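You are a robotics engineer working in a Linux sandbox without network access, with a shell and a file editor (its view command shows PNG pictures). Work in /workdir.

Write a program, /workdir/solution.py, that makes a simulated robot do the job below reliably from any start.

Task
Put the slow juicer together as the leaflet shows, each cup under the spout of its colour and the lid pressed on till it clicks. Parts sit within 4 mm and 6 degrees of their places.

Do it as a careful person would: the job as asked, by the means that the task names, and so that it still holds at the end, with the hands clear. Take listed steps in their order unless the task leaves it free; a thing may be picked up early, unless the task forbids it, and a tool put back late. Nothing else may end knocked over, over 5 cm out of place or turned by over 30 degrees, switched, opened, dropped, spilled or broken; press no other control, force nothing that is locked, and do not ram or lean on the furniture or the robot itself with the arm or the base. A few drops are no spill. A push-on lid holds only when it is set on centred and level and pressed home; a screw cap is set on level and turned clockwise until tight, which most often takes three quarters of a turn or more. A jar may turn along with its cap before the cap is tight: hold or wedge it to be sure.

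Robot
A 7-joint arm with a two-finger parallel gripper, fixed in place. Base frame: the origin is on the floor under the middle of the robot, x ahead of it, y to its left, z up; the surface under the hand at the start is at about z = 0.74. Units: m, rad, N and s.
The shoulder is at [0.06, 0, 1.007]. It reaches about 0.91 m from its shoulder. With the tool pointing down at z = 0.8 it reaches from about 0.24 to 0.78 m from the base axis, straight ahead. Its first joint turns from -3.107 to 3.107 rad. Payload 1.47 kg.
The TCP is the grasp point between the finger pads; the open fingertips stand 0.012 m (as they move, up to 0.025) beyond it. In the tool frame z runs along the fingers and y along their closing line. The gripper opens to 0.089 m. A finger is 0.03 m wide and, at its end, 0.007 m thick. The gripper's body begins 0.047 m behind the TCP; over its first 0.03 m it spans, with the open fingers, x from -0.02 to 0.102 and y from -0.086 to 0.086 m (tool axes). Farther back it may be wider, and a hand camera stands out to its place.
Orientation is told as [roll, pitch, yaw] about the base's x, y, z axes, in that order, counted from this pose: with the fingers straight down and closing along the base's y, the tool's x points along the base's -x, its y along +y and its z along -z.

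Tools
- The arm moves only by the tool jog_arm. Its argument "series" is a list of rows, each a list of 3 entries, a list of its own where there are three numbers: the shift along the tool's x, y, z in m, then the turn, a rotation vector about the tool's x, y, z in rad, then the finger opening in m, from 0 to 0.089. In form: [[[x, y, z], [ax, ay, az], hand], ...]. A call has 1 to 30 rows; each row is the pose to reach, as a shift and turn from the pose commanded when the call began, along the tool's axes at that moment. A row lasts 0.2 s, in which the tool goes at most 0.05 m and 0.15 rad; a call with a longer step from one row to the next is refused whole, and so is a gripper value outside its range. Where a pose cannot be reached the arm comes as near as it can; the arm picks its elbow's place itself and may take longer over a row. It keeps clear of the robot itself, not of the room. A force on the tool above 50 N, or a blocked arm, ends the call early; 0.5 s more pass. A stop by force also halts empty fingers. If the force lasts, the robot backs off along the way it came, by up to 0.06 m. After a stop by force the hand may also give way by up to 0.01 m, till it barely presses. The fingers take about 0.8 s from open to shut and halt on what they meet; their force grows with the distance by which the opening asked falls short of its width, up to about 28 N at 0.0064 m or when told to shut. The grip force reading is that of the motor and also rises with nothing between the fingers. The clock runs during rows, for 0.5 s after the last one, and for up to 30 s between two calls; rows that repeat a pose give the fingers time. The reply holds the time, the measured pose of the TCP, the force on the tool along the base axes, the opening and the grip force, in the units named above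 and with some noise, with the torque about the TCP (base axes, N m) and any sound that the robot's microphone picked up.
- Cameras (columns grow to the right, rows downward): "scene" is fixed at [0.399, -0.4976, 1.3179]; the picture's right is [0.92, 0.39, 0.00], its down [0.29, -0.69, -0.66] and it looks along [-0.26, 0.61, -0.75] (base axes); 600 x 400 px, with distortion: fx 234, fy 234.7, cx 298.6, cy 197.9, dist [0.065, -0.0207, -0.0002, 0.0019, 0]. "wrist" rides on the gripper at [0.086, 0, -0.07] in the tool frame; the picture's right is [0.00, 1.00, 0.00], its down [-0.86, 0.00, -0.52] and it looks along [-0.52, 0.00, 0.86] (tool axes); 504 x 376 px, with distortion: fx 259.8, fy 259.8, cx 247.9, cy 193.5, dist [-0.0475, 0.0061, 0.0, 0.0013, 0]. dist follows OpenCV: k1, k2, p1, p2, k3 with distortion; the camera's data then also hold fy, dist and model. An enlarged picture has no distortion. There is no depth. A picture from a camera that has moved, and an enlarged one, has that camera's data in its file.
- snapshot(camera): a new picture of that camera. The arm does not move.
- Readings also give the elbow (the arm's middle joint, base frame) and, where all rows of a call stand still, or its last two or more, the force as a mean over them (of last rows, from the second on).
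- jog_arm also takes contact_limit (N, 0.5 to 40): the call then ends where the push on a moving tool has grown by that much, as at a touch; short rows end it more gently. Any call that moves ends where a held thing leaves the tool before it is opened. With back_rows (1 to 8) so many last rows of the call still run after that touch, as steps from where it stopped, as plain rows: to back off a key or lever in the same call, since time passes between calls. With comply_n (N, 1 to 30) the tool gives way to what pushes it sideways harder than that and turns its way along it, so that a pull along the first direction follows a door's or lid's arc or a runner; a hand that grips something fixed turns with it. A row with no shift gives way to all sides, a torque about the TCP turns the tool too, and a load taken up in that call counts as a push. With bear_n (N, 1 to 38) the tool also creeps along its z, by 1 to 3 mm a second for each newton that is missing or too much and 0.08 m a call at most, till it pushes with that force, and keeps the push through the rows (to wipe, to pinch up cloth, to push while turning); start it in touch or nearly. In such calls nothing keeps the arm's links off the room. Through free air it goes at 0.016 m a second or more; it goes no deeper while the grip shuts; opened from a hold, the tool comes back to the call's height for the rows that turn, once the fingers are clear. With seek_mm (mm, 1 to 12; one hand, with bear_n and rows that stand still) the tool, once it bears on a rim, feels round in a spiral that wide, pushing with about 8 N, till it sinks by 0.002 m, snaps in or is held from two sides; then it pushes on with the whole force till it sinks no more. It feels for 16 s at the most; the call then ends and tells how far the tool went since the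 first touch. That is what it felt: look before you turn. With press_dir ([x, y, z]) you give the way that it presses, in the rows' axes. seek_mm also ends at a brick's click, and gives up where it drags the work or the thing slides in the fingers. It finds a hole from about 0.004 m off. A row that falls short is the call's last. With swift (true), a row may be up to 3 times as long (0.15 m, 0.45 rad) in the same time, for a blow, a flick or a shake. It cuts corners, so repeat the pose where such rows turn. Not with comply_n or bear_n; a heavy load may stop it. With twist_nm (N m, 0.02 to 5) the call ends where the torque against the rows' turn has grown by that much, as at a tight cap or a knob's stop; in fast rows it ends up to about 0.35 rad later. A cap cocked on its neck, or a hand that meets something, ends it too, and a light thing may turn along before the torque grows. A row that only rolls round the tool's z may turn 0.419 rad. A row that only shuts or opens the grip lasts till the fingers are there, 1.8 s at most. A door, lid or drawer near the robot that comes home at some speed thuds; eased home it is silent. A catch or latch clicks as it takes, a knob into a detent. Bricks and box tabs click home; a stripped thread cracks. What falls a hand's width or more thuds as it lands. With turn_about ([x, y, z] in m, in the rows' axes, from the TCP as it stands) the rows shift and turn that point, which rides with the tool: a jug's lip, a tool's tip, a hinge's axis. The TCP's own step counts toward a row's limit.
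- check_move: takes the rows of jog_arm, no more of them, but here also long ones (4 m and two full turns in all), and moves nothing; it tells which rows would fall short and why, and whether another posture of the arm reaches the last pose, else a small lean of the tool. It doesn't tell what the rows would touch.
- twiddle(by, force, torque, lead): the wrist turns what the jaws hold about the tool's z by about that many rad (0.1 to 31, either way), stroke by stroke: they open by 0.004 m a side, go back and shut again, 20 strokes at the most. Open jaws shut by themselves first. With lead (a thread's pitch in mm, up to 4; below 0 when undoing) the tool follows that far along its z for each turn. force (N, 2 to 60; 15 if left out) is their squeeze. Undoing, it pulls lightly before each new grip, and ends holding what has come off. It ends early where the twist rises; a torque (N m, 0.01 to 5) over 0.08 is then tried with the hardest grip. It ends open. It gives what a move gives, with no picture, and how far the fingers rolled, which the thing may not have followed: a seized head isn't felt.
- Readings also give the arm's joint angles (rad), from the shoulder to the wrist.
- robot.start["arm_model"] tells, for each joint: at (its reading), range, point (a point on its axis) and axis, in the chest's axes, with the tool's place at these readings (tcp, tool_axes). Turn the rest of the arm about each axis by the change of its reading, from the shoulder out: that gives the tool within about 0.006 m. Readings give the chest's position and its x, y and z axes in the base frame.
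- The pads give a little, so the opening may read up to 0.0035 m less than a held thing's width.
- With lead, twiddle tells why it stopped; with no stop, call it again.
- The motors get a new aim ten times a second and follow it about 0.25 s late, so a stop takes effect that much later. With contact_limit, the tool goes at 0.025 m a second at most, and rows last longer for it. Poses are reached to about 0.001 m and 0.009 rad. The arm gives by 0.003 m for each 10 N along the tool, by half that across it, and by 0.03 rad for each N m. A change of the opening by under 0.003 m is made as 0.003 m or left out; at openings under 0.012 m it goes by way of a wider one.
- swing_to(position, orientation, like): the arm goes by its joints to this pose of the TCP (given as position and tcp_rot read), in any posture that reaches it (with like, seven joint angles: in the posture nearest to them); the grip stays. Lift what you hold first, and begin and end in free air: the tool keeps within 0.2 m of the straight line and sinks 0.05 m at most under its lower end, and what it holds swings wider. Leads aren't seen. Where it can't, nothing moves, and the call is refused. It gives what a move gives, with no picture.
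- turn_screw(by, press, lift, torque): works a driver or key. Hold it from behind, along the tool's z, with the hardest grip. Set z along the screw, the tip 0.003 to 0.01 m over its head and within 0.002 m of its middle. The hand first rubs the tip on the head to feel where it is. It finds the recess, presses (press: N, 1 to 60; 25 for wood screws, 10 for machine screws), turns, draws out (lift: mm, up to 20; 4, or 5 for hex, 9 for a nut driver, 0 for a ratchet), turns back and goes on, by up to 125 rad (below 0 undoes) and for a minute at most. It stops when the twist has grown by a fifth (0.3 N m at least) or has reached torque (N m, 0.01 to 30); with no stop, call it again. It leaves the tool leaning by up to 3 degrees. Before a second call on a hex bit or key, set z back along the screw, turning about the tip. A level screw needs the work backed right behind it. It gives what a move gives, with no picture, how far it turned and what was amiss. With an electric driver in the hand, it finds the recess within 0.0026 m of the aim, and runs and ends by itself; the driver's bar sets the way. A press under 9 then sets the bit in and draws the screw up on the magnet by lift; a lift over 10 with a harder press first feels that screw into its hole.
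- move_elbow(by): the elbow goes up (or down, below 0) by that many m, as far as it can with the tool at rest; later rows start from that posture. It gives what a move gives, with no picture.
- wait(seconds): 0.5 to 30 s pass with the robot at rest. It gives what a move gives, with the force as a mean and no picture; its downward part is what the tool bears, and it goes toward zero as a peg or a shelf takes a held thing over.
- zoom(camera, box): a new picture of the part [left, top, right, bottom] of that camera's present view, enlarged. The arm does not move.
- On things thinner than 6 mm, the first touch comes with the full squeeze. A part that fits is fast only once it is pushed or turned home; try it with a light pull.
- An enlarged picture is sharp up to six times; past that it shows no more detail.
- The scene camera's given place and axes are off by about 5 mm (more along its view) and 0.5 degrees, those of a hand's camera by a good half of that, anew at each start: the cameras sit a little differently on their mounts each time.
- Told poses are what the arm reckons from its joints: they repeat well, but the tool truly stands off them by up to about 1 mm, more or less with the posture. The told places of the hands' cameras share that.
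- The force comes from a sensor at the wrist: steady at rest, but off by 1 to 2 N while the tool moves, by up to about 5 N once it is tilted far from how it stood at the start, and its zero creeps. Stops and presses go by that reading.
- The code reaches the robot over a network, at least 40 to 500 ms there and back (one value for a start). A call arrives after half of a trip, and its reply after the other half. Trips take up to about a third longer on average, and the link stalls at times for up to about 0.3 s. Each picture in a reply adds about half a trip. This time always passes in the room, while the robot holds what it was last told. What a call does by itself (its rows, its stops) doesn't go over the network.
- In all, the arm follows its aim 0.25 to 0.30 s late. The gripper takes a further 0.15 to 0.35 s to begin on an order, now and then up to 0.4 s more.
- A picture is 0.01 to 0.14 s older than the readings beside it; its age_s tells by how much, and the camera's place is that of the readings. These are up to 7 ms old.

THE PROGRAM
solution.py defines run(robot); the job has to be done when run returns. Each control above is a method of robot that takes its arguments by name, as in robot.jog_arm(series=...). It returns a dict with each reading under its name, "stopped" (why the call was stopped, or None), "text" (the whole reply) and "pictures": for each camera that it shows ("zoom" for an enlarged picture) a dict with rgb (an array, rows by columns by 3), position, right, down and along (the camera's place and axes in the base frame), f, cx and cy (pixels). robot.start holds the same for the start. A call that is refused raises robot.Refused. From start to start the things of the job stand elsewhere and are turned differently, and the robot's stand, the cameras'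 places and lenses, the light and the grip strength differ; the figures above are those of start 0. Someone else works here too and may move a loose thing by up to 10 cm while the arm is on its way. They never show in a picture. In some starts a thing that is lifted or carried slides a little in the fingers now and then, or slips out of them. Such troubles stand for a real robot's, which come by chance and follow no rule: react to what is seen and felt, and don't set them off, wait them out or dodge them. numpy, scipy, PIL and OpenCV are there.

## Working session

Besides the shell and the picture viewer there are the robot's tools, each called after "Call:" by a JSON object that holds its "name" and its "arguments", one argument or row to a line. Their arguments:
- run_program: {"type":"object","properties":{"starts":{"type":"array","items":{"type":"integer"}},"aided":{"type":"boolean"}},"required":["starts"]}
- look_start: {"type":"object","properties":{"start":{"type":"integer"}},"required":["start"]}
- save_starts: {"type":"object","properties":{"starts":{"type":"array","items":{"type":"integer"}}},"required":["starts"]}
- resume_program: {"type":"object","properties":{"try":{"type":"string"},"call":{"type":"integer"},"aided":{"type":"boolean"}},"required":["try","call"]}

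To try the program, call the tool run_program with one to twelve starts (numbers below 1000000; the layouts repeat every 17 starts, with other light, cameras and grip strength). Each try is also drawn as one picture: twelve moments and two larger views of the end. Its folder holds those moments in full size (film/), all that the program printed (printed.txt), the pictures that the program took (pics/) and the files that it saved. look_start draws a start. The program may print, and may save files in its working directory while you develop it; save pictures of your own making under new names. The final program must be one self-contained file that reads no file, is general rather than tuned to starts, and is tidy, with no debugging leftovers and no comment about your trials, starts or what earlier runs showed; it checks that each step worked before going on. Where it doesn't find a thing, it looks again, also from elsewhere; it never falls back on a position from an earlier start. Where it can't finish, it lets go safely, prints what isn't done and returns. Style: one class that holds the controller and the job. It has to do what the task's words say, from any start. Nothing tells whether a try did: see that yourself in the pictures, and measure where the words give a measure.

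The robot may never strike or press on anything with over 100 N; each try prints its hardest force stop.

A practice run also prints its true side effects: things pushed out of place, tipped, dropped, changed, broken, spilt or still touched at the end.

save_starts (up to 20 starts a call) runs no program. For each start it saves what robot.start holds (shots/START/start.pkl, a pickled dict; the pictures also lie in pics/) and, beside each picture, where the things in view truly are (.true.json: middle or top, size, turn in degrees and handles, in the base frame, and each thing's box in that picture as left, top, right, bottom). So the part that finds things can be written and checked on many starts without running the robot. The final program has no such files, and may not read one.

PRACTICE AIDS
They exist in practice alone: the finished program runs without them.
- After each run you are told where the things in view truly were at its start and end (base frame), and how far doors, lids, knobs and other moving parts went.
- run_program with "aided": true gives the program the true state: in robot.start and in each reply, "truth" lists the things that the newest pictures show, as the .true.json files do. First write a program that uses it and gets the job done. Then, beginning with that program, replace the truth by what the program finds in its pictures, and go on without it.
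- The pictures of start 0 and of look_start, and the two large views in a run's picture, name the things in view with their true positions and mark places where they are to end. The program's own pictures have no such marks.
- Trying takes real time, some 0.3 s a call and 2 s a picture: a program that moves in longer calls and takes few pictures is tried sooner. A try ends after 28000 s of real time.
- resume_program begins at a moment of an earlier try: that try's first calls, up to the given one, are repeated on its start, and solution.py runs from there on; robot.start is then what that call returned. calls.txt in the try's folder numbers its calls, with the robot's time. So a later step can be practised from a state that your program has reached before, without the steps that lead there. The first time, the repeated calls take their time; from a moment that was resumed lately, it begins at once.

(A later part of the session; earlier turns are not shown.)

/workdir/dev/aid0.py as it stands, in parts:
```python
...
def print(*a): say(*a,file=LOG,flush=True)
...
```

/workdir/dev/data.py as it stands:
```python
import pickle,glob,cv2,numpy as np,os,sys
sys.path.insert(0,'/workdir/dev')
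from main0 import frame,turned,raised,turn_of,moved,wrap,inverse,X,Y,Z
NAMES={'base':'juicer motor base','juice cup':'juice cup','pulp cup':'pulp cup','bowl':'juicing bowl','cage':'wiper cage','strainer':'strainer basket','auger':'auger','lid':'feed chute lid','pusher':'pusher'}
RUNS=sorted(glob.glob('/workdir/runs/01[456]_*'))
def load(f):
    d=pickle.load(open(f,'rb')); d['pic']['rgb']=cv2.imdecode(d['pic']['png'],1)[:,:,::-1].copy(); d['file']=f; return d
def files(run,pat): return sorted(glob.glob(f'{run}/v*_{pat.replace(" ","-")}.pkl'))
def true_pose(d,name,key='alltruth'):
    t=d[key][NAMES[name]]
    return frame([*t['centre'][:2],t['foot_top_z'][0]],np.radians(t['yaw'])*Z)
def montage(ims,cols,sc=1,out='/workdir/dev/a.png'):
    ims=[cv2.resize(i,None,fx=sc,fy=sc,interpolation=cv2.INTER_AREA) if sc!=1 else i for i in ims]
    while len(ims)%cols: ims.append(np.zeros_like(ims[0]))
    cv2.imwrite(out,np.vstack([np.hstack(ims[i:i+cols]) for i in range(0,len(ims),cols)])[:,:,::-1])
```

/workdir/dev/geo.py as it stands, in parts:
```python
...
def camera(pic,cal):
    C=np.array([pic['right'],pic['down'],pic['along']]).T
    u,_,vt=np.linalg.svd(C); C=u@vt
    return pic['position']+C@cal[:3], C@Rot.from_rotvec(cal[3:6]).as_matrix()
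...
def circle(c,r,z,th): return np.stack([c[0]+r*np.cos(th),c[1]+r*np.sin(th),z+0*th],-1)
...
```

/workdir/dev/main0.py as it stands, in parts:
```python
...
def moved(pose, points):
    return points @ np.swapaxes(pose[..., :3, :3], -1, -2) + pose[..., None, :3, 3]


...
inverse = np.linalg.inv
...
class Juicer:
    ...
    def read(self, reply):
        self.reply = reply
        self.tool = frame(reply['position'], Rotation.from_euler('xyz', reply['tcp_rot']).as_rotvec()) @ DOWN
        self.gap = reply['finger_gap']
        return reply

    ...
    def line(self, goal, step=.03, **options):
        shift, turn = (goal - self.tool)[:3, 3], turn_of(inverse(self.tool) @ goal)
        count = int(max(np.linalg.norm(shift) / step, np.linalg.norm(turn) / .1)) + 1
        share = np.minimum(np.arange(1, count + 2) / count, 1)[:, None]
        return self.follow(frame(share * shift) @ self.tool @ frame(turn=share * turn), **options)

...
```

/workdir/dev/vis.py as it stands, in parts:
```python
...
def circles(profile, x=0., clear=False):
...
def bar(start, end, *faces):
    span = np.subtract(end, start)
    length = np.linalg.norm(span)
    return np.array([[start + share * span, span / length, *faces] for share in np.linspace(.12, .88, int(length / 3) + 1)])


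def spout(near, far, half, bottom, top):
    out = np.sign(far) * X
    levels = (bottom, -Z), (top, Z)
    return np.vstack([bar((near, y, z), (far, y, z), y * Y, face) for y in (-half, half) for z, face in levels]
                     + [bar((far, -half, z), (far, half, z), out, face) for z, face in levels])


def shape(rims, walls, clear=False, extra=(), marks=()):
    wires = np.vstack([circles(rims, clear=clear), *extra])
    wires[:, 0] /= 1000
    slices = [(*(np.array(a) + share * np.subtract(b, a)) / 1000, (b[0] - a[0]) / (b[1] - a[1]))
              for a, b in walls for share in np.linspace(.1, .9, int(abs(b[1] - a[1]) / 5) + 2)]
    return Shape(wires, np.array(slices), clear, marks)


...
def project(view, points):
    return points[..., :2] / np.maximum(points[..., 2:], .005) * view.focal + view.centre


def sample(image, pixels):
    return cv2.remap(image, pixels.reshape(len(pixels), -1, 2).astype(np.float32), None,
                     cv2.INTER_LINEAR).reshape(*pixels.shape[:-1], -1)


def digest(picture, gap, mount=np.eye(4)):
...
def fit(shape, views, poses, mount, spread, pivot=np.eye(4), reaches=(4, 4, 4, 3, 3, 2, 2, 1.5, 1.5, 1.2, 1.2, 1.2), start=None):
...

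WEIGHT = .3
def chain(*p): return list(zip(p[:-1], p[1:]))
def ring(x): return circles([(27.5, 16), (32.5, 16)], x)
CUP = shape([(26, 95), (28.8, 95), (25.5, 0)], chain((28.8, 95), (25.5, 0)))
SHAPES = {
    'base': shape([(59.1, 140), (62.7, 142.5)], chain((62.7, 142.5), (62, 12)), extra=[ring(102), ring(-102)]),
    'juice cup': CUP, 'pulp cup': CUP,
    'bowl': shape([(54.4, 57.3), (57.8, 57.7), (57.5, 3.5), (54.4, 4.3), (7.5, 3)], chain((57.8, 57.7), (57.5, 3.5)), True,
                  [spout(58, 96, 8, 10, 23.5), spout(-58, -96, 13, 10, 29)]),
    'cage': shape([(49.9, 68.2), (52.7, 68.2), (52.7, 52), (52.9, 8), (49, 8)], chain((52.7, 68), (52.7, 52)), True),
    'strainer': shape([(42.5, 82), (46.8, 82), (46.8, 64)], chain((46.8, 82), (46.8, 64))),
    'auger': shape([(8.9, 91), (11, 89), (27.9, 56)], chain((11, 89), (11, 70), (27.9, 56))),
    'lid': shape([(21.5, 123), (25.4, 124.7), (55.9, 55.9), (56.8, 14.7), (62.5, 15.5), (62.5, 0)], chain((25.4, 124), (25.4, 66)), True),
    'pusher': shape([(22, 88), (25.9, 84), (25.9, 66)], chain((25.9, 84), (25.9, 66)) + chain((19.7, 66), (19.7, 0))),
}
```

```bash
cd /workdir/dev && cat > t3.py <<'E'
from data import *
import vis,time
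from vis import *
cal=pickle.load(open('cal.pkl','rb'))
def accumulate(view,placing,rs,zs):
    ang=np.linspace(0,2*np.pi,72,endpoint=False)
    R,Zz=np.meshgrid(rs,zs); 
    pts=np.stack([R.ravel()[:,None]*np.cos(ang),R.ravel()[:,None]*np.sin(ang),Zz.ravel()[:,None]+0*ang],-1)/1000
    al=np.c_[-np.sin(ang),np.cos(ang),0*ang]
    out=[]
    for ch in np.array_split(pts,8):
        px=project(view,moved(placing,ch)); w=project(view,moved(placing,ch+.001*al))-px
        a=np.arctan2(w[...,0],-w[...,1]); s,c,sn,fr=np.moveaxis(sample(view.edges,px),-1,0)
        ag=np.maximum((c*np.cos(2*a)+sn*np.sin(2*a))/(s+1e-6),0)**8
        out.append((s*ag).mean(1))
    return np.concatenate(out).reshape(R.shape)
name=sys.argv[1]; rmax=float(sys.argv[2]); h=float(sys.argv[3])
rs=np.arange(3,rmax,.4); zs=np.arange(-8,h+8,.5); acc=0;n=0; FIT={}
for r in RUNS:
    m=cal[r][1]
    for tag in (['calib'] if name=='base' else [name+'_look',name+'_near',name+'_lift']):
        for f in files(r,tag)[-(4 if name=='base' else 1):]:
            d=load(f); v=digest(d['pic'],d['gap'],m); tp=true_pose(d,name)
            if name=='base': p=cal[r][0][None]
            else:
                lift='lift' in tag
                if not lift: tp[2,3]=round(tp[2,3]/.005)*.005
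                p,_,_=fit(SHAPES[name],[v],tp[None],m,[.001,.001,.001 if lift else 1e-9]+[.01 if lift else 1e-9]*2+[.02],reaches=[3,3,2,2,2,1.2,1.2,1.2])
            acc=acc+accumulate(v,inverse(v.camera@m)@p[0],rs,zs); n+=1; FIT[f]=p[0]
acc/=n
pickle.dump(FIT,open(f'fit_{name}.pkl','wb'))
from scipy.ndimage import maximum_filter,gaussian_filter
g=gaussian_filter(acc,.7); pk=np.argwhere((g==maximum_filter(g,5))&(g>.12))
print(name,sorted([(round(rs[j],1),round(zs[i],1),round(float(g[i,j]),2)) for i,j in pk],key=lambda t:-t[2])[:22].__repr__().replace('np.float64',''))
im=cv2.applyColorMap(np.clip(acc[::-1]/acc.max()*255,0,255).astype(np.uint8),cv2.COLORMAP_INFERNO)
im=cv2.resize(im,None,fx=2,fy=2.5)
for z in range(0,int(h)+1,10): cv2.putText(im,str(z),(0,int((zs[-1]-z)*5)+4),0,.35,(0,255,0))
for x in range(10,int(rmax),10): cv2.putText(im,'|'+str(x),(int((x-3)*5)-1,12),0,.35,(0,255,0))
cv2.imwrite(f'rz_{name.replace(" ","-")}.png',im)
E
(python t3.py base 72 170; python t3.py bowl 64 60;  python t3.py 'juice cup' 34 96; python t3.py cage 58 70) & (python t3.py strainer 52 84; python t3.py auger 36 92; python t3.py lid 68 126; python t3.py pusher 32 90); wait
cat > rzm.py <<'E'
import cv2,numpy as np
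ims=[cv2.imread(f'rz_{n}.png') for n in 'base lid bowl juice-cup cage strainer auger pusher'.split()]
H=max(i.shape[0] for i in ims)
cv2.imwrite('a.png',np.hstack([cv2.copyMakeBorder(i,0,H-i.shape[0],0,3,0,value=(255,255,255)) for i in ims]))
E
python rzm.py
```

```text
strainer [((42.6), (82.0), 0.34), ((47.0), (82.0), 0.27), ((45.8), (61.5), 0.19), ((42.6), (64.5), 0.19), ((47.0), (64.5), 0.17), ((29.8), (1.0), 0.16), ((31.0), (4.0), 0.13)]
auger [((9.0), (91.0), 0.33), ((11.0), (89.0), 0.28), ((29.8), (44.0), 0.19), ((11.0), (70.0), 0.19), ((30.6), (50.5), 0.17), ((30.2), (52.5), 0.17), ((28.2), (55.5), 0.17), ((27.8), (26.0), 0.16), ((28.2), (27.5), 0.16), ((25.0), (8.0), 0.15), ((27.0), (20.0), 0.15), ((29.4), (34.5), 0.12)]
base [((59.0), (140.0), 0.51), ((63.0), (142.0), 0.46), ((61.0), (131.0), 0.36), ((61.8), (136.0), 0.34), ((60.6), (145.5), 0.34), ((56.6), (150.0), 0.34), ((63.0), (123.0), 0.32), ((55.0), (137.5), 0.32), ((65.0), (132.0), 0.31), ((63.8), (133.0), 0.31), ((64.2), (127.0), 0.28), ((67.8), (122.5), 0.23), ((58.2), (124.0), 0.23), ((52.6), (149.5), 0.23), ((68.2), (100.5), 0.22), ((67.8), (102.5), 0.22), ((67.4), (104.0), 0.22), ((67.0), (106.0), 0.22), ((66.6), (107.5), 0.22), ((66.2), (109.5), 0.22), ((70.6), (111.0), 0.22), ((53.4), (163.5), 0.22)]
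lid [((62.6), (15.5), 0.37), ((56.2), (55.0), 0.28), ((60.2), (19.0), 0.25), ((59.0), (10.5), 0.24), ((57.0), (14.5), 0.24), ((62.6), (5.5), 0.22), ((61.8), (-3.0), 0.21), ((58.2), (2.0), 0.21), ((58.2), (22.5), 0.21), ((52.2), (51.5), 0.2), ((25.4), (56.0), 0.2), ((24.2), (52.5), 0.19), ((25.4), (125.0), 0.19), ((23.0), (50.0), 0.18), ((53.4), (58.5), 0.18), ((56.2), (5.5), 0.16), ((65.8), (10.5), 0.16), ((52.6), (54.5), 0.16), ((61.0), (25.0), 0.15), ((21.8), (55.5), 0.15), ((64.6), (-6.5), 0.14), ((57.8), (-5.0), 0.14)]
pusher [((26.2), (84.0), 0.26), ((22.2), (88.0), 0.25), ((25.8), (65.5), 0.17), ((20.2), (3.5), 0.13), ((20.6), (5.0), 0.13)]
bowl [((7.4), (3.0), 0.3), ((58.2), (4.0), 0.23), ((54.2), (4.5), 0.21), ((57.8), (57.5), 0.17), ((54.6), (58.0), 0.15)]
juice cup [((26.2), (95.0), 0.35), ((29.0), (95.0), 0.29), ((27.0), (3.5), 0.14)]
cage [((49.0), (8.0), 0.31), ((53.0), (8.0), 0.29), ((53.0), (68.0), 0.29), ((47.8), (2.0), 0.28), ((51.4), (-2.5), 0.25), ((49.8), (68.5), 0.25), ((52.6), (1.5), 0.22), ((53.0), (3.5), 0.22), ((49.0), (52.5), 0.2), ((49.8), (11.5), 0.19), ((51.8), (65.5), 0.18), ((51.4), (49.0), 0.15), ((46.6), (13.5), 0.14), ((44.6), (16.0), 0.14), ((46.2), (-1.0), 0.13), ((55.8), (2.0), 0.13), ((42.6), (7.0), 0.13), ((53.0), (53.0), 0.13), ((46.2), (56.5), 0.13), ((57.4), (-8.0), 0.12)]
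```

View /workdir/dev/a.png

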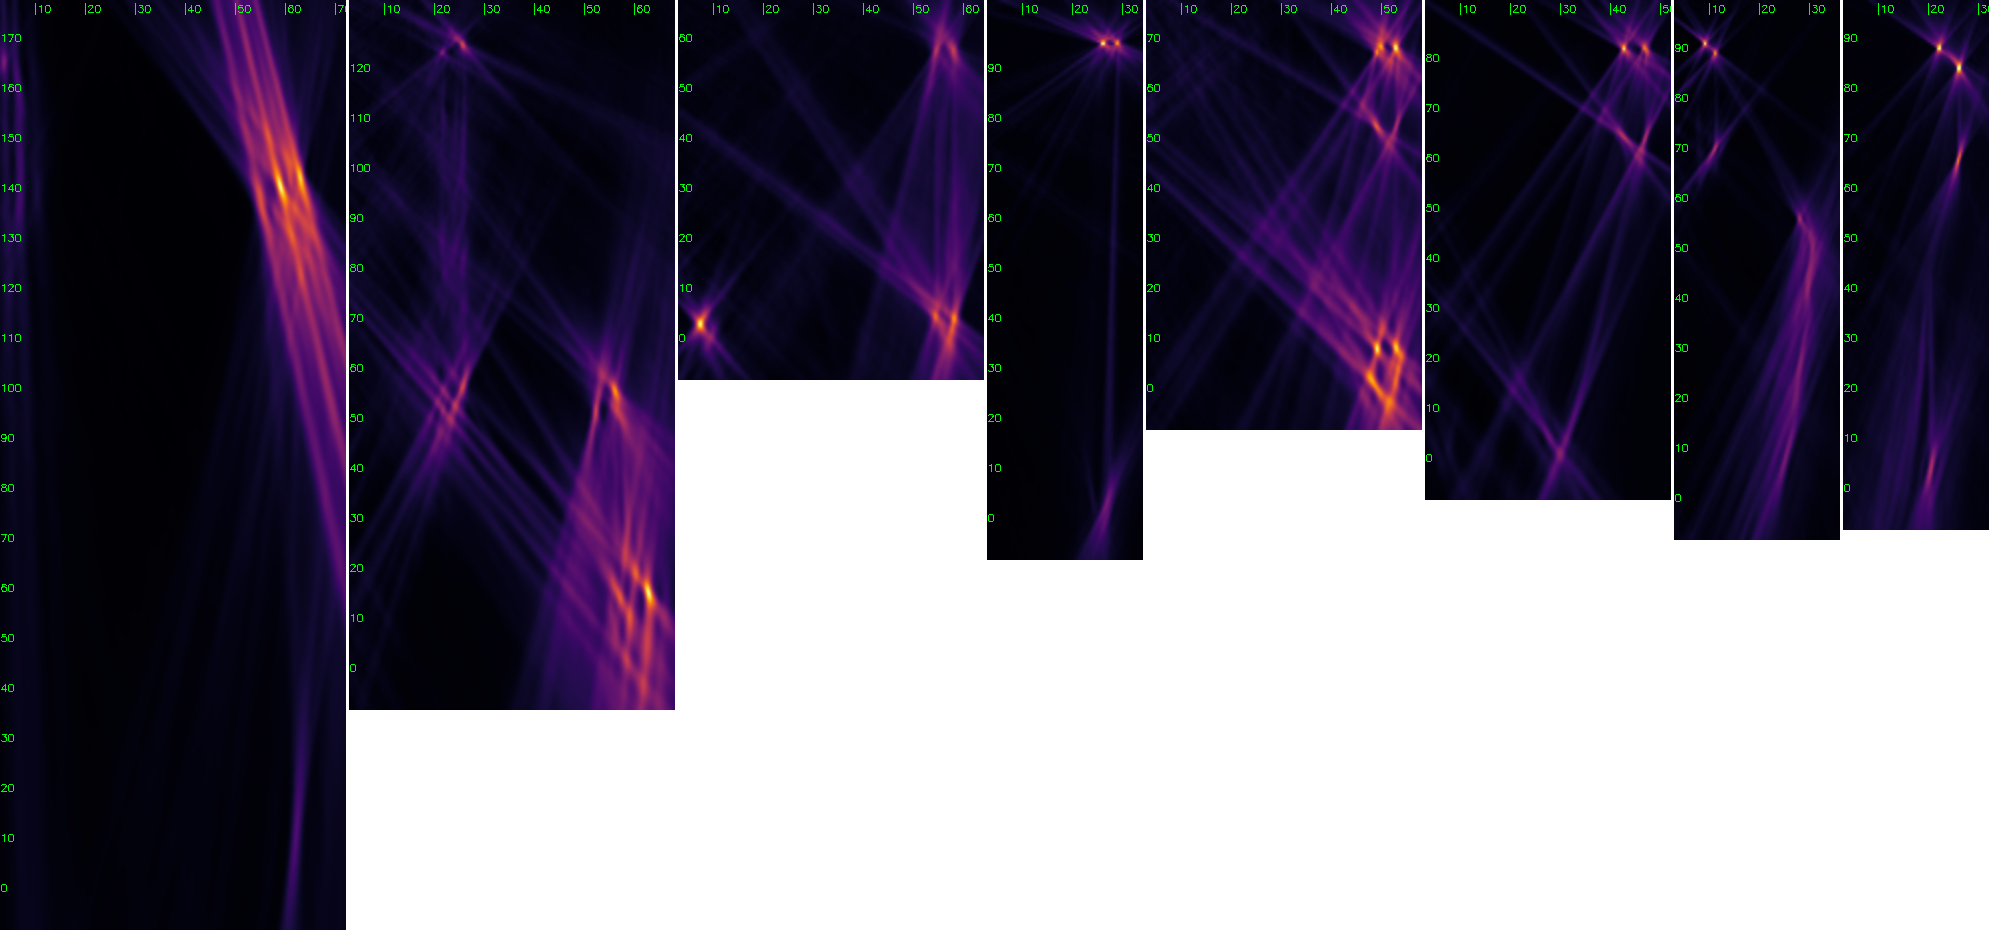

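```bash
cd /workdir/dev && cat > t4.py <<'E'
from data import *
from vis import *
from scipy.ndimage import maximum_filter,gaussian_filter
cal=pickle.load(open('cal.pkl','rb'))
def ev(view,placing,pts,al):
    out=[]
    for ch in np.array_split(pts,4):
        px=project(view,moved(placing,ch)); w=project(view,moved(placing,ch+.001*al))-px
        a=np.arctan2(w[...,0],-w[...,1]); s,c,sn,fr=np.moveaxis(sample(view.edges,px),-1,0)
        out.append((s*np.maximum((c*np.cos(2*a)+sn*np.sin(2*a))/(s+1e-6),0)**8).mean(1))
    return np.concatenate(out)
def run(name,title,A,B,make,al,items=None):
    FIT=pickle.load(open(f'fit_{name}.pkl','rb')); acc=0
    a,b=np.meshgrid(A,B); pts=make(a.ravel()[:,None],b.ravel()[:,None])/1000
    for f,p in FIT.items():
        m=cal[os.path.dirname(f)][1]; d=load(f); v=digest(d['pic'],d['gap'],m)
        if name=='cage':
            p=p.copy(); p[:3,:3]=true_pose(d,'cage')[:3,:3]
        acc=acc+ev(v,inverse(v.camera@m)@p,pts,al).reshape(a.shape)
    acc/=len(FIT); g=gaussian_filter(acc,.7); pk=np.argwhere((g==maximum_filter(g,5))&(g>.08))
    print(title,sorted([(round(float(A[j]),1),round(float(B[i]),1),round(float(g[i,j]),2)) for i,j in pk],key=lambda t:-t[2])[:14])
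    im=cv2.applyColorMap(np.clip(acc[::-1]/acc.max()*255,0,255).astype(np.uint8),cv2.COLORMAP_INFERNO); k=4 if len(A)<150 else 2
    im=cv2.resize(im,None,fx=k,fy=k)
    for z in B[np.abs(B%10)<.01]: cv2.putText(im,'-%d'%z,(0,int((B[-1]-z)*2*k)+4),0,.35,(0,255,0))
    for x in A[np.abs(A%10)<.01]: cv2.putText(im,'|%d'%x,(int((x-A[0])*2*k)-1,12),0,.35,(0,255,0))
    return im
S=lambda *c: np.stack(np.broadcast_arrays(*c),-1).astype(float)
ar=lambda a,b: np.arange(a,b,.5)
t=np.linspace(68,88,10); ims=[]
ims.append(run('bowl','orange yz',ar(-20,20),ar(-5,40),lambda a,b:S(t,a,b),X))
ims.append(run('bowl','grey yz',ar(-20,20),ar(-5,40),lambda a,b:S(-t,a,b),X))
ims.append(run('bowl','orange xz',ar(50,105),ar(-5,40),lambda a,b:S(a,np.linspace(-5,5,6),b),Y))
ims.append(run('bowl','grey xz',ar(-105,-50),ar(-5,40),lambda a,b:S(a,np.linspace(-9,9,8),b),Y))
ims.append(run('cage','posts',ar(-60,60),ar(-60,60),lambda a,b:S(a,b,np.linspace(14,46,10)),Z))
an=np.linspace(0,2*np.pi,48,endpoint=False)
for x in (102,-102): ims.append(run('base','ring',ar(20,45),ar(0,30),lambda a,b:S(x+a*np.cos(an),a*np.sin(an),b),np.c_[-np.sin(an),np.cos(an),0*an]))
H=max(i.shape[0] for i in ims); ims=[cv2.copyMakeBorder(i,0,H-i.shape[0],0,3,0,value=(255,255,255)) for i in ims]
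top,bot=np.hstack(ims[:4]),np.hstack(ims[4:]); W=max(top.shape[1],bot.shape[1])
cv2.imwrite('a.png',np.vstack([cv2.copyMakeBorder(i,0,0,0,W-i.shape[1],0) for i in(top[:365],bot)]))
E
python t4.py
```

```text
orange yz [(-8.0, 24.0, 0.24), (-20.0, -0.5, 0.13), (8.5, 14.0, 0.13), (9.0, 18.5, 0.13), (6.5, 29.5, 0.13), (3.0, 3.0, 0.12), (-7.5, -5.0, 0.11), (4.5, 7.5, 0.11), (8.5, 10.0, 0.11), (5.0, 24.0, 0.11), (-5.5, 0.5, 0.1), (11.0, 13.0, 0.1), (-2.0, 8.5, 0.08), (1.0, 15.5, 0.08)]
grey yz [(12.5, 30.0, 0.22), (14.0, 33.5, 0.14), (13.0, 11.0, 0.13), (-13.0, 28.5, 0.13), (-12.5, 26.5, 0.12), (-10.5, 30.5, 0.12), (16.0, 20.0, 0.11), (2.5, 5.0, 0.1), (9.5, 5.5, 0.1), (7.0, 16.5, 0.1), (17.0, 16.5, 0.1), (-14.5, 23.5, 0.1), (13.5, 24.5, 0.1), (0.5, 0.0, 0.09)]
orange xz [(95.5, 25.5, 0.2), (54.0, 4.5, 0.15), (53.0, 8.0, 0.13), (58.0, 14.5, 0.11), (104.5, 22.0, 0.1), (103.0, 17.5, 0.09), (58.0, 25.5, 0.09), (102.0, 28.5, 0.09), (101.0, 31.5, 0.09), (50.5, 19.5, 0.08)]
grey xz [(-60.5, 28.5, 0.18), (-57.5, 15.0, 0.17), (-96.0, 26.5, 0.13), (-92.5, 29.0, 0.12), (-54.5, 4.0, 0.1), (-57.5, 4.5, 0.1), (-55.5, 7.0, 0.1), (-52.0, -5.0, 0.09), (-50.5, -1.5, 0.09), (-51.5, 7.5, 0.09), (-54.0, 8.5, 0.09), (-53.0, 11.0, 0.09), (-96.0, 22.0, 0.09), (-50.5, 10.0, 0.08)]
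posts [(22.5, 48.0, 0.34), (-30.0, -42.5, 0.33), (-30.0, 43.0, 0.33), (-52.5, 4.5, 0.32), (-29.5, -40.5, 0.31), (20.0, 46.5, 0.3), (21.0, -45.5, 0.29), (-20.5, -46.5, 0.27), (29.0, -40.5, 0.26), (50.0, -5.0, 0.26), (30.0, 41.0, 0.26), (49.5, 4.5, 0.25), (-20.5, 45.5, 0.25), (52.0, 5.0, 0.24)]
ring [(32.5, 16.5, 0.41), (32.0, 18.0, 0.41), (28.0, 15.0, 0.38)]
ring [(32.0, 18.0, 0.35), (28.0, 15.5, 0.32), (30.5, 7.5, 0.21), (26.5, 4.0, 0.11), (24.0, 13.5, 0.1)]
```

View /workdir/dev/a.png

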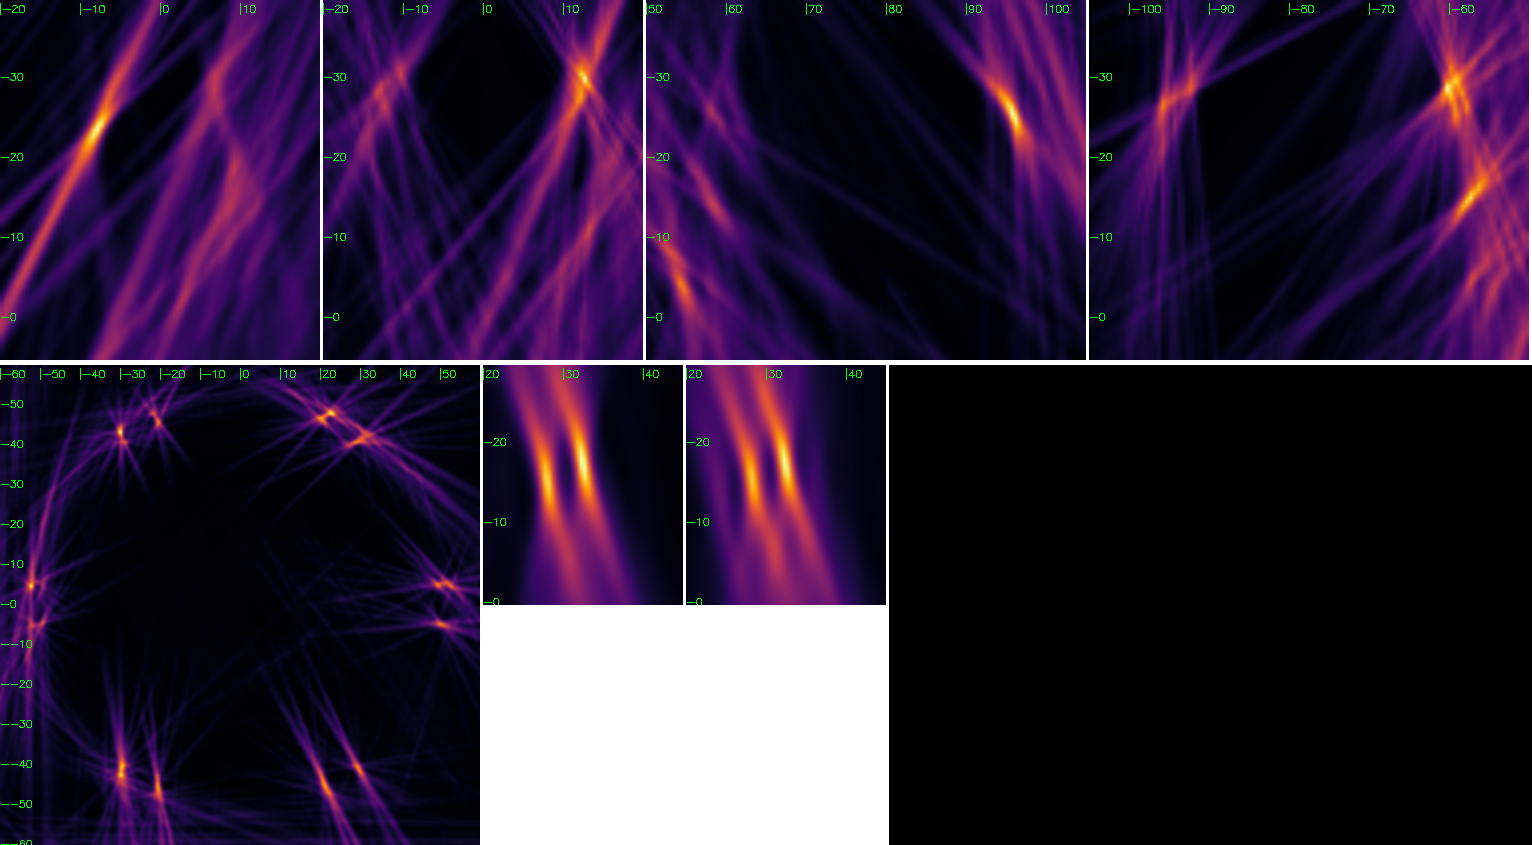

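```bash
cd /workdir/dev && python - <<'E'
s=open('vis.py').read()
s=s[:s.index('WEIGHT = .3')]+'''WEIGHT = .3
def chain(*p): return list(zip(p[:-1], p[1:]))
def ring(x): return circles([(28, 15.5), (32.3, 16.5)], x, True)
def hoop(r,z,x=0): a=np.arange(12)*np.pi/6; return np.c_[x+r*np.cos(a),r*np.sin(a),z+0*a]/1000
def rod(x0,z0,x1,z1): return np.linspace([x0,0,z0],[x1,0,z1],12)/1000
POSTS = [bar(np.r_[51 * np.cos(a), 51 * np.sin(a), 10], np.r_[51 * np.cos(a), 51 * np.sin(a), 50], Z, -Z) for a in (np.arange(6)[:, None] * np.pi / 3 + [-.1, .1]).ravel()]
CUP = shape([(26.2, 95), (29, 95), (26, 0)], chain((29, 95), (26, 0)), marks=rod(0,10,0,90))
SHAPES = {
    'base': shape([(59, 140), (63, 142)], chain((63, 142), (62, 12)), extra=[ring(102), ring(-102)], marks=hoop(30,16,102)),
    'juice cup': CUP, 'pulp cup': CUP,
    'bowl': shape([(54.5, 58), (57.9, 57.7), (58.1, 3.5), (54.3, 4.3), (7.4, 3)], chain((58, 57.7), (58, 3.5)), True,
                  [spout(58, 95.5, 7.7, 10.5, 25.2), spout(-58, -95.5, 12.6, 10.5, 29.3)], marks=rod(65,22,92,22)),
    'cage': shape([(49.7, 68.2), (53, 68), (53, 52.5), (49.2, 52.5), (53, 8), (49, 8)], chain((53, 68), (53, 52)), True, POSTS, marks=hoop(51.4,66)),
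    'strainer': shape([(42.6, 82), (47, 82), (47, 64)], chain((47, 82), (47, 64))+chain((44,64),(30,0)), marks=hoop(44.8,80)),
    'auger': shape([(9, 91), (11, 89), (11, 70), (28.1, 56)], chain((11, 89), (11, 70), (28, 56))+chain((30.5,50),(27,20),(22,0)), marks=hoop(19,55)),
    'lid': shape([(21.5, 123), (25.4, 125), (25.4, 56), (56.2, 55), (57, 14.5), (62.6, 15.5), (62.6, 4)], chain((25.4, 124), (25.4, 56)), True, marks=hoop(60,12)),
    'pusher': shape([(22.2, 88), (26.1, 84), (26, 66), (20,66), (20,0)], chain((26, 84), (26, 66)) + chain((20, 66), (20, 0)), marks=rod(0,10,0,85)),
}
'''
open('vis.py','w').write(s)
E
cat > t5.py <<'E'
from data import *
from vis import *
import matplotlib; matplotlib.use('Agg'); import matplotlib.pyplot as plt
cal=pickle.load(open('cal.pkl','rb')); out={n:[] for n in list(SHAPES)+['bg']}
for r in RUNS:
    m=cal[r][1]
    for f in files(r,'survey')[:4]+files(r,'*look')+files(r,'calib'):
        d=load(f); v=digest(d['pic'],d['gap'],m)
        out['bg'].append(v.colours[::40,::40].reshape(-1,3))
        for n,s in SHAPES.items():
            if NAMES[n] not in d['truth'] or ('look' in f and n.replace(' ','-') not in f) or ('calib' in f and n!='base'): continue
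            px=project(v,moved(inverse(v.camera@m)@true_pose(d,n),s.marks))[None]
            ok=sample(v.edges,px)[0,:,3]>.9
            if ok.sum()>6: out[n].append(sample(v.colours,px)[0][ok])
fig,ax=plt.subplots(4,5,figsize=(19,13))
for k,(n,c) in enumerate(out.items()):
    c=np.vstack(c); u=c[:,0]-c[:,1]; w=c[:,1]-c[:,2]; l=c.mean(1); col=np.clip((np.exp(c)-10)/255,0,1)
    a=ax[k//5*2,k%5]; a.scatter(u,w,c=col,s=5); a.set_xlim(-.9,1.4); a.set_ylim(-.4,1.6); a.set_title(n); a.grid()
    a=ax[k//5*2+1,k%5]; a.scatter(u,l,c=col,s=5); a.set_xlim(-.9,1.4); a.set_ylim(2.4,5.7); a.grid()
plt.tight_layout(); plt.savefig('a.png')
E
python t5.py
```

```text
Traceback (most recent call last):
  File "/workdir/dev/t5.py", line 3, in <module>
    import matplotlib; matplotlib.use('Agg'); import matplotlib.pyplot as plt
    ^^^^^^^^^^^^^^^^^
ModuleNotFoundError: No module named 'matplotlib'
```

View /workdir/dev/a.png

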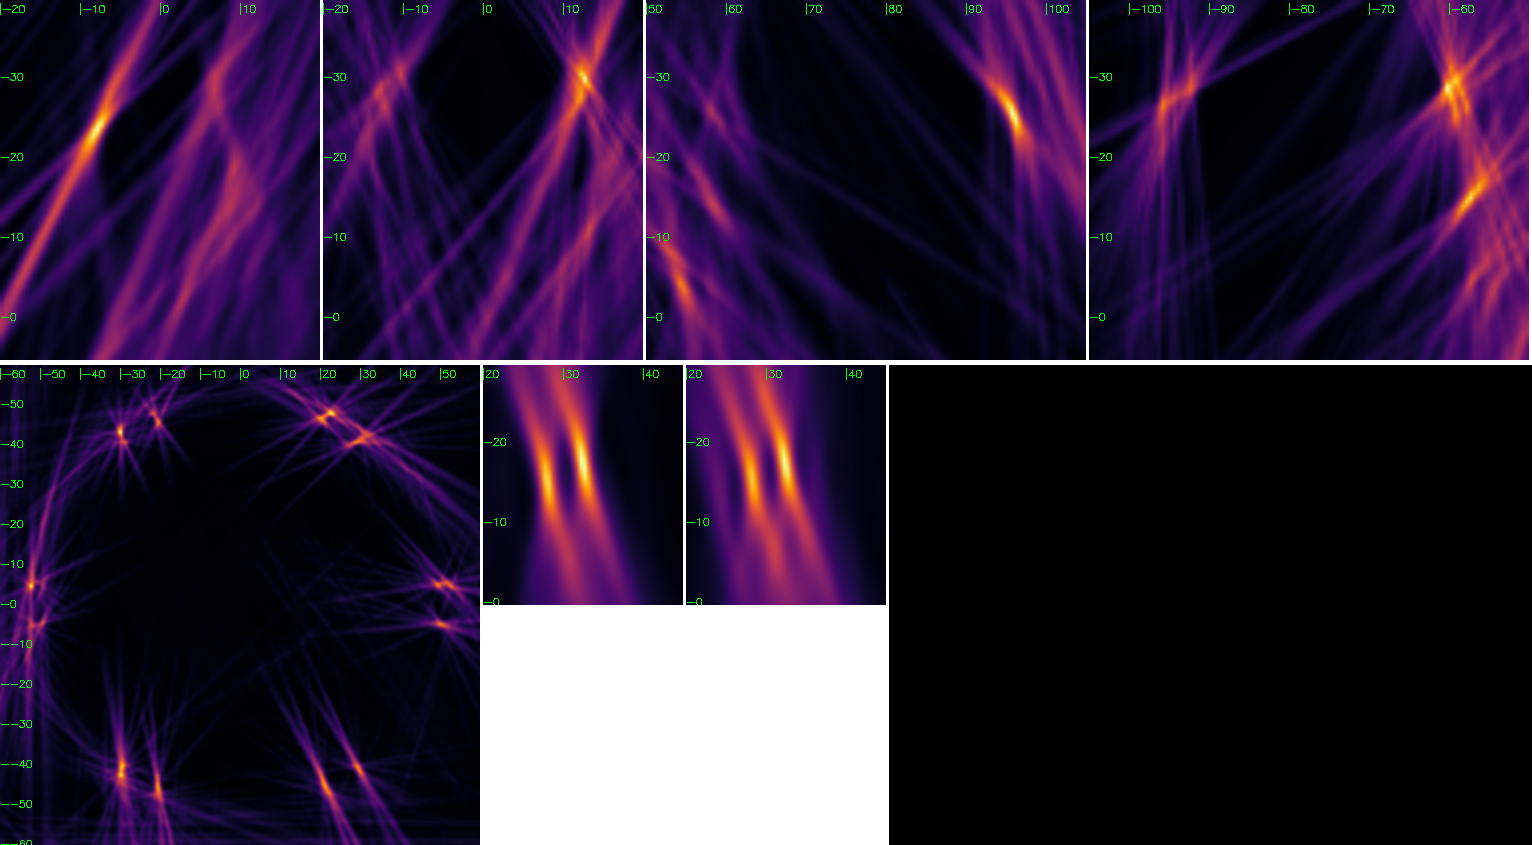

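```bash
cd /workdir/dev && python - <<'E'
s=open('t5.py').read().replace("import matplotlib; matplotlib.use('Agg'); import matplotlib.pyplot as plt\n","")
s=s[:s.index('fig,ax')]+'''
ims=[]
for k,(n,c) in enumerate(out.items()):
    c=np.vstack(c); u=c[:,0]-c[:,1]; w=c[:,1]-c[:,2]; l=c.mean(1); col=np.clip((np.exp(c)-10),0,255)
    im=np.full((640,380,3),255,np.uint8)
    for g in np.arange(-.8,1.4,.2): cv2.line(im,(int((g+.9)*165),0),(int((g+.9)*165),640),(200,200,255) if abs(g)>.01 else (0,0,255))
    for g in np.arange(-.4,1.6,.2): cv2.line(im,(0,int((1.6-g)*165)),(380,int((1.6-g)*165)),(200,200,255) if abs(g)>.01 else (0,0,255))
    for g in (3,4,5): cv2.line(im,(0,int(340+(5.7-g)*90)),(380,int(340+(5.7-g)*90)),(255,0,0))
    for a,b,e,cc in zip(u,w,l,col):
        cv2.circle(im,(int((a+.9)*165),int((1.6-b)*165)),1,cc.tolist(),-1); cv2.circle(im,(int((a+.9)*165),int(340+(5.7-e)*90)),1,cc.tolist(),-1)
    cv2.putText(im,n,(5,15),0,.6,(0,0,0)); im[:,-2:]=0; im[-2:]=0; ims.append(im)
    print(n,[np.percentile(x,[5,25,50,75,95]).round(2).tolist() for x in(u,w,l)])
montage(ims,5)
'''
open('t5.py','w').write(s)
E
python t5.py
```

```text
base [[-0.02, 0.08, 0.37, 0.43, 0.5], [-0.03, 0.07, 0.51, 0.65, 0.8], [4.13, 4.44, 4.6, 4.83, 5.18]]
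juice cup [[0.43, 0.53, 0.65, 0.73, 0.82], [0.45, 0.57, 0.68, 0.87, 1.13], [2.99, 3.14, 3.27, 4.1, 4.63]]
pulp cup [[-0.11, -0.03, -0.0, 0.03, 0.09], [-0.08, -0.04, -0.01, 0.03, 0.08], [2.71, 2.92, 3.12, 4.24, 4.71]]
bowl [[0.29, 0.4, 0.43, 0.47, 0.54], [0.31, 0.72, 0.79, 0.9, 1.04], [4.53, 4.67, 4.77, 4.85, 4.96]]
cage [[-0.48, -0.43, -0.38, -0.32, -0.23], [0.3, 0.43, 0.52, 0.59, 0.68], [4.47, 4.63, 4.74, 4.84, 4.96]]
strainer [[-0.09, -0.01, 0.01, 0.04, 0.09], [-0.07, -0.04, -0.0, 0.03, 0.06], [3.88, 4.07, 4.2, 4.35, 4.58]]
auger [[-0.01, 0.12, 0.21, 0.25, 0.29], [-0.02, 0.06, 0.1, 0.14, 0.18], [3.95, 4.12, 4.22, 4.47, 5.24]]
lid [[-0.11, 0.0, 0.02, 0.05, 0.09], [-0.05, -0.01, 0.02, 0.05, 0.08], [4.09, 4.33, 4.53, 4.69, 4.89]]
pusher [[-0.13, -0.01, 0.0, 0.03, 0.07], [-0.08, -0.04, -0.01, 0.02, 0.06], [4.0, 4.13, 4.21, 4.33, 4.49]]
bg [[-0.07, 0.01, 0.07, 0.17, 0.26], [-0.05, 0.02, 0.08, 0.23, 0.33], [3.84, 4.66, 4.94, 5.11, 5.35]]
```

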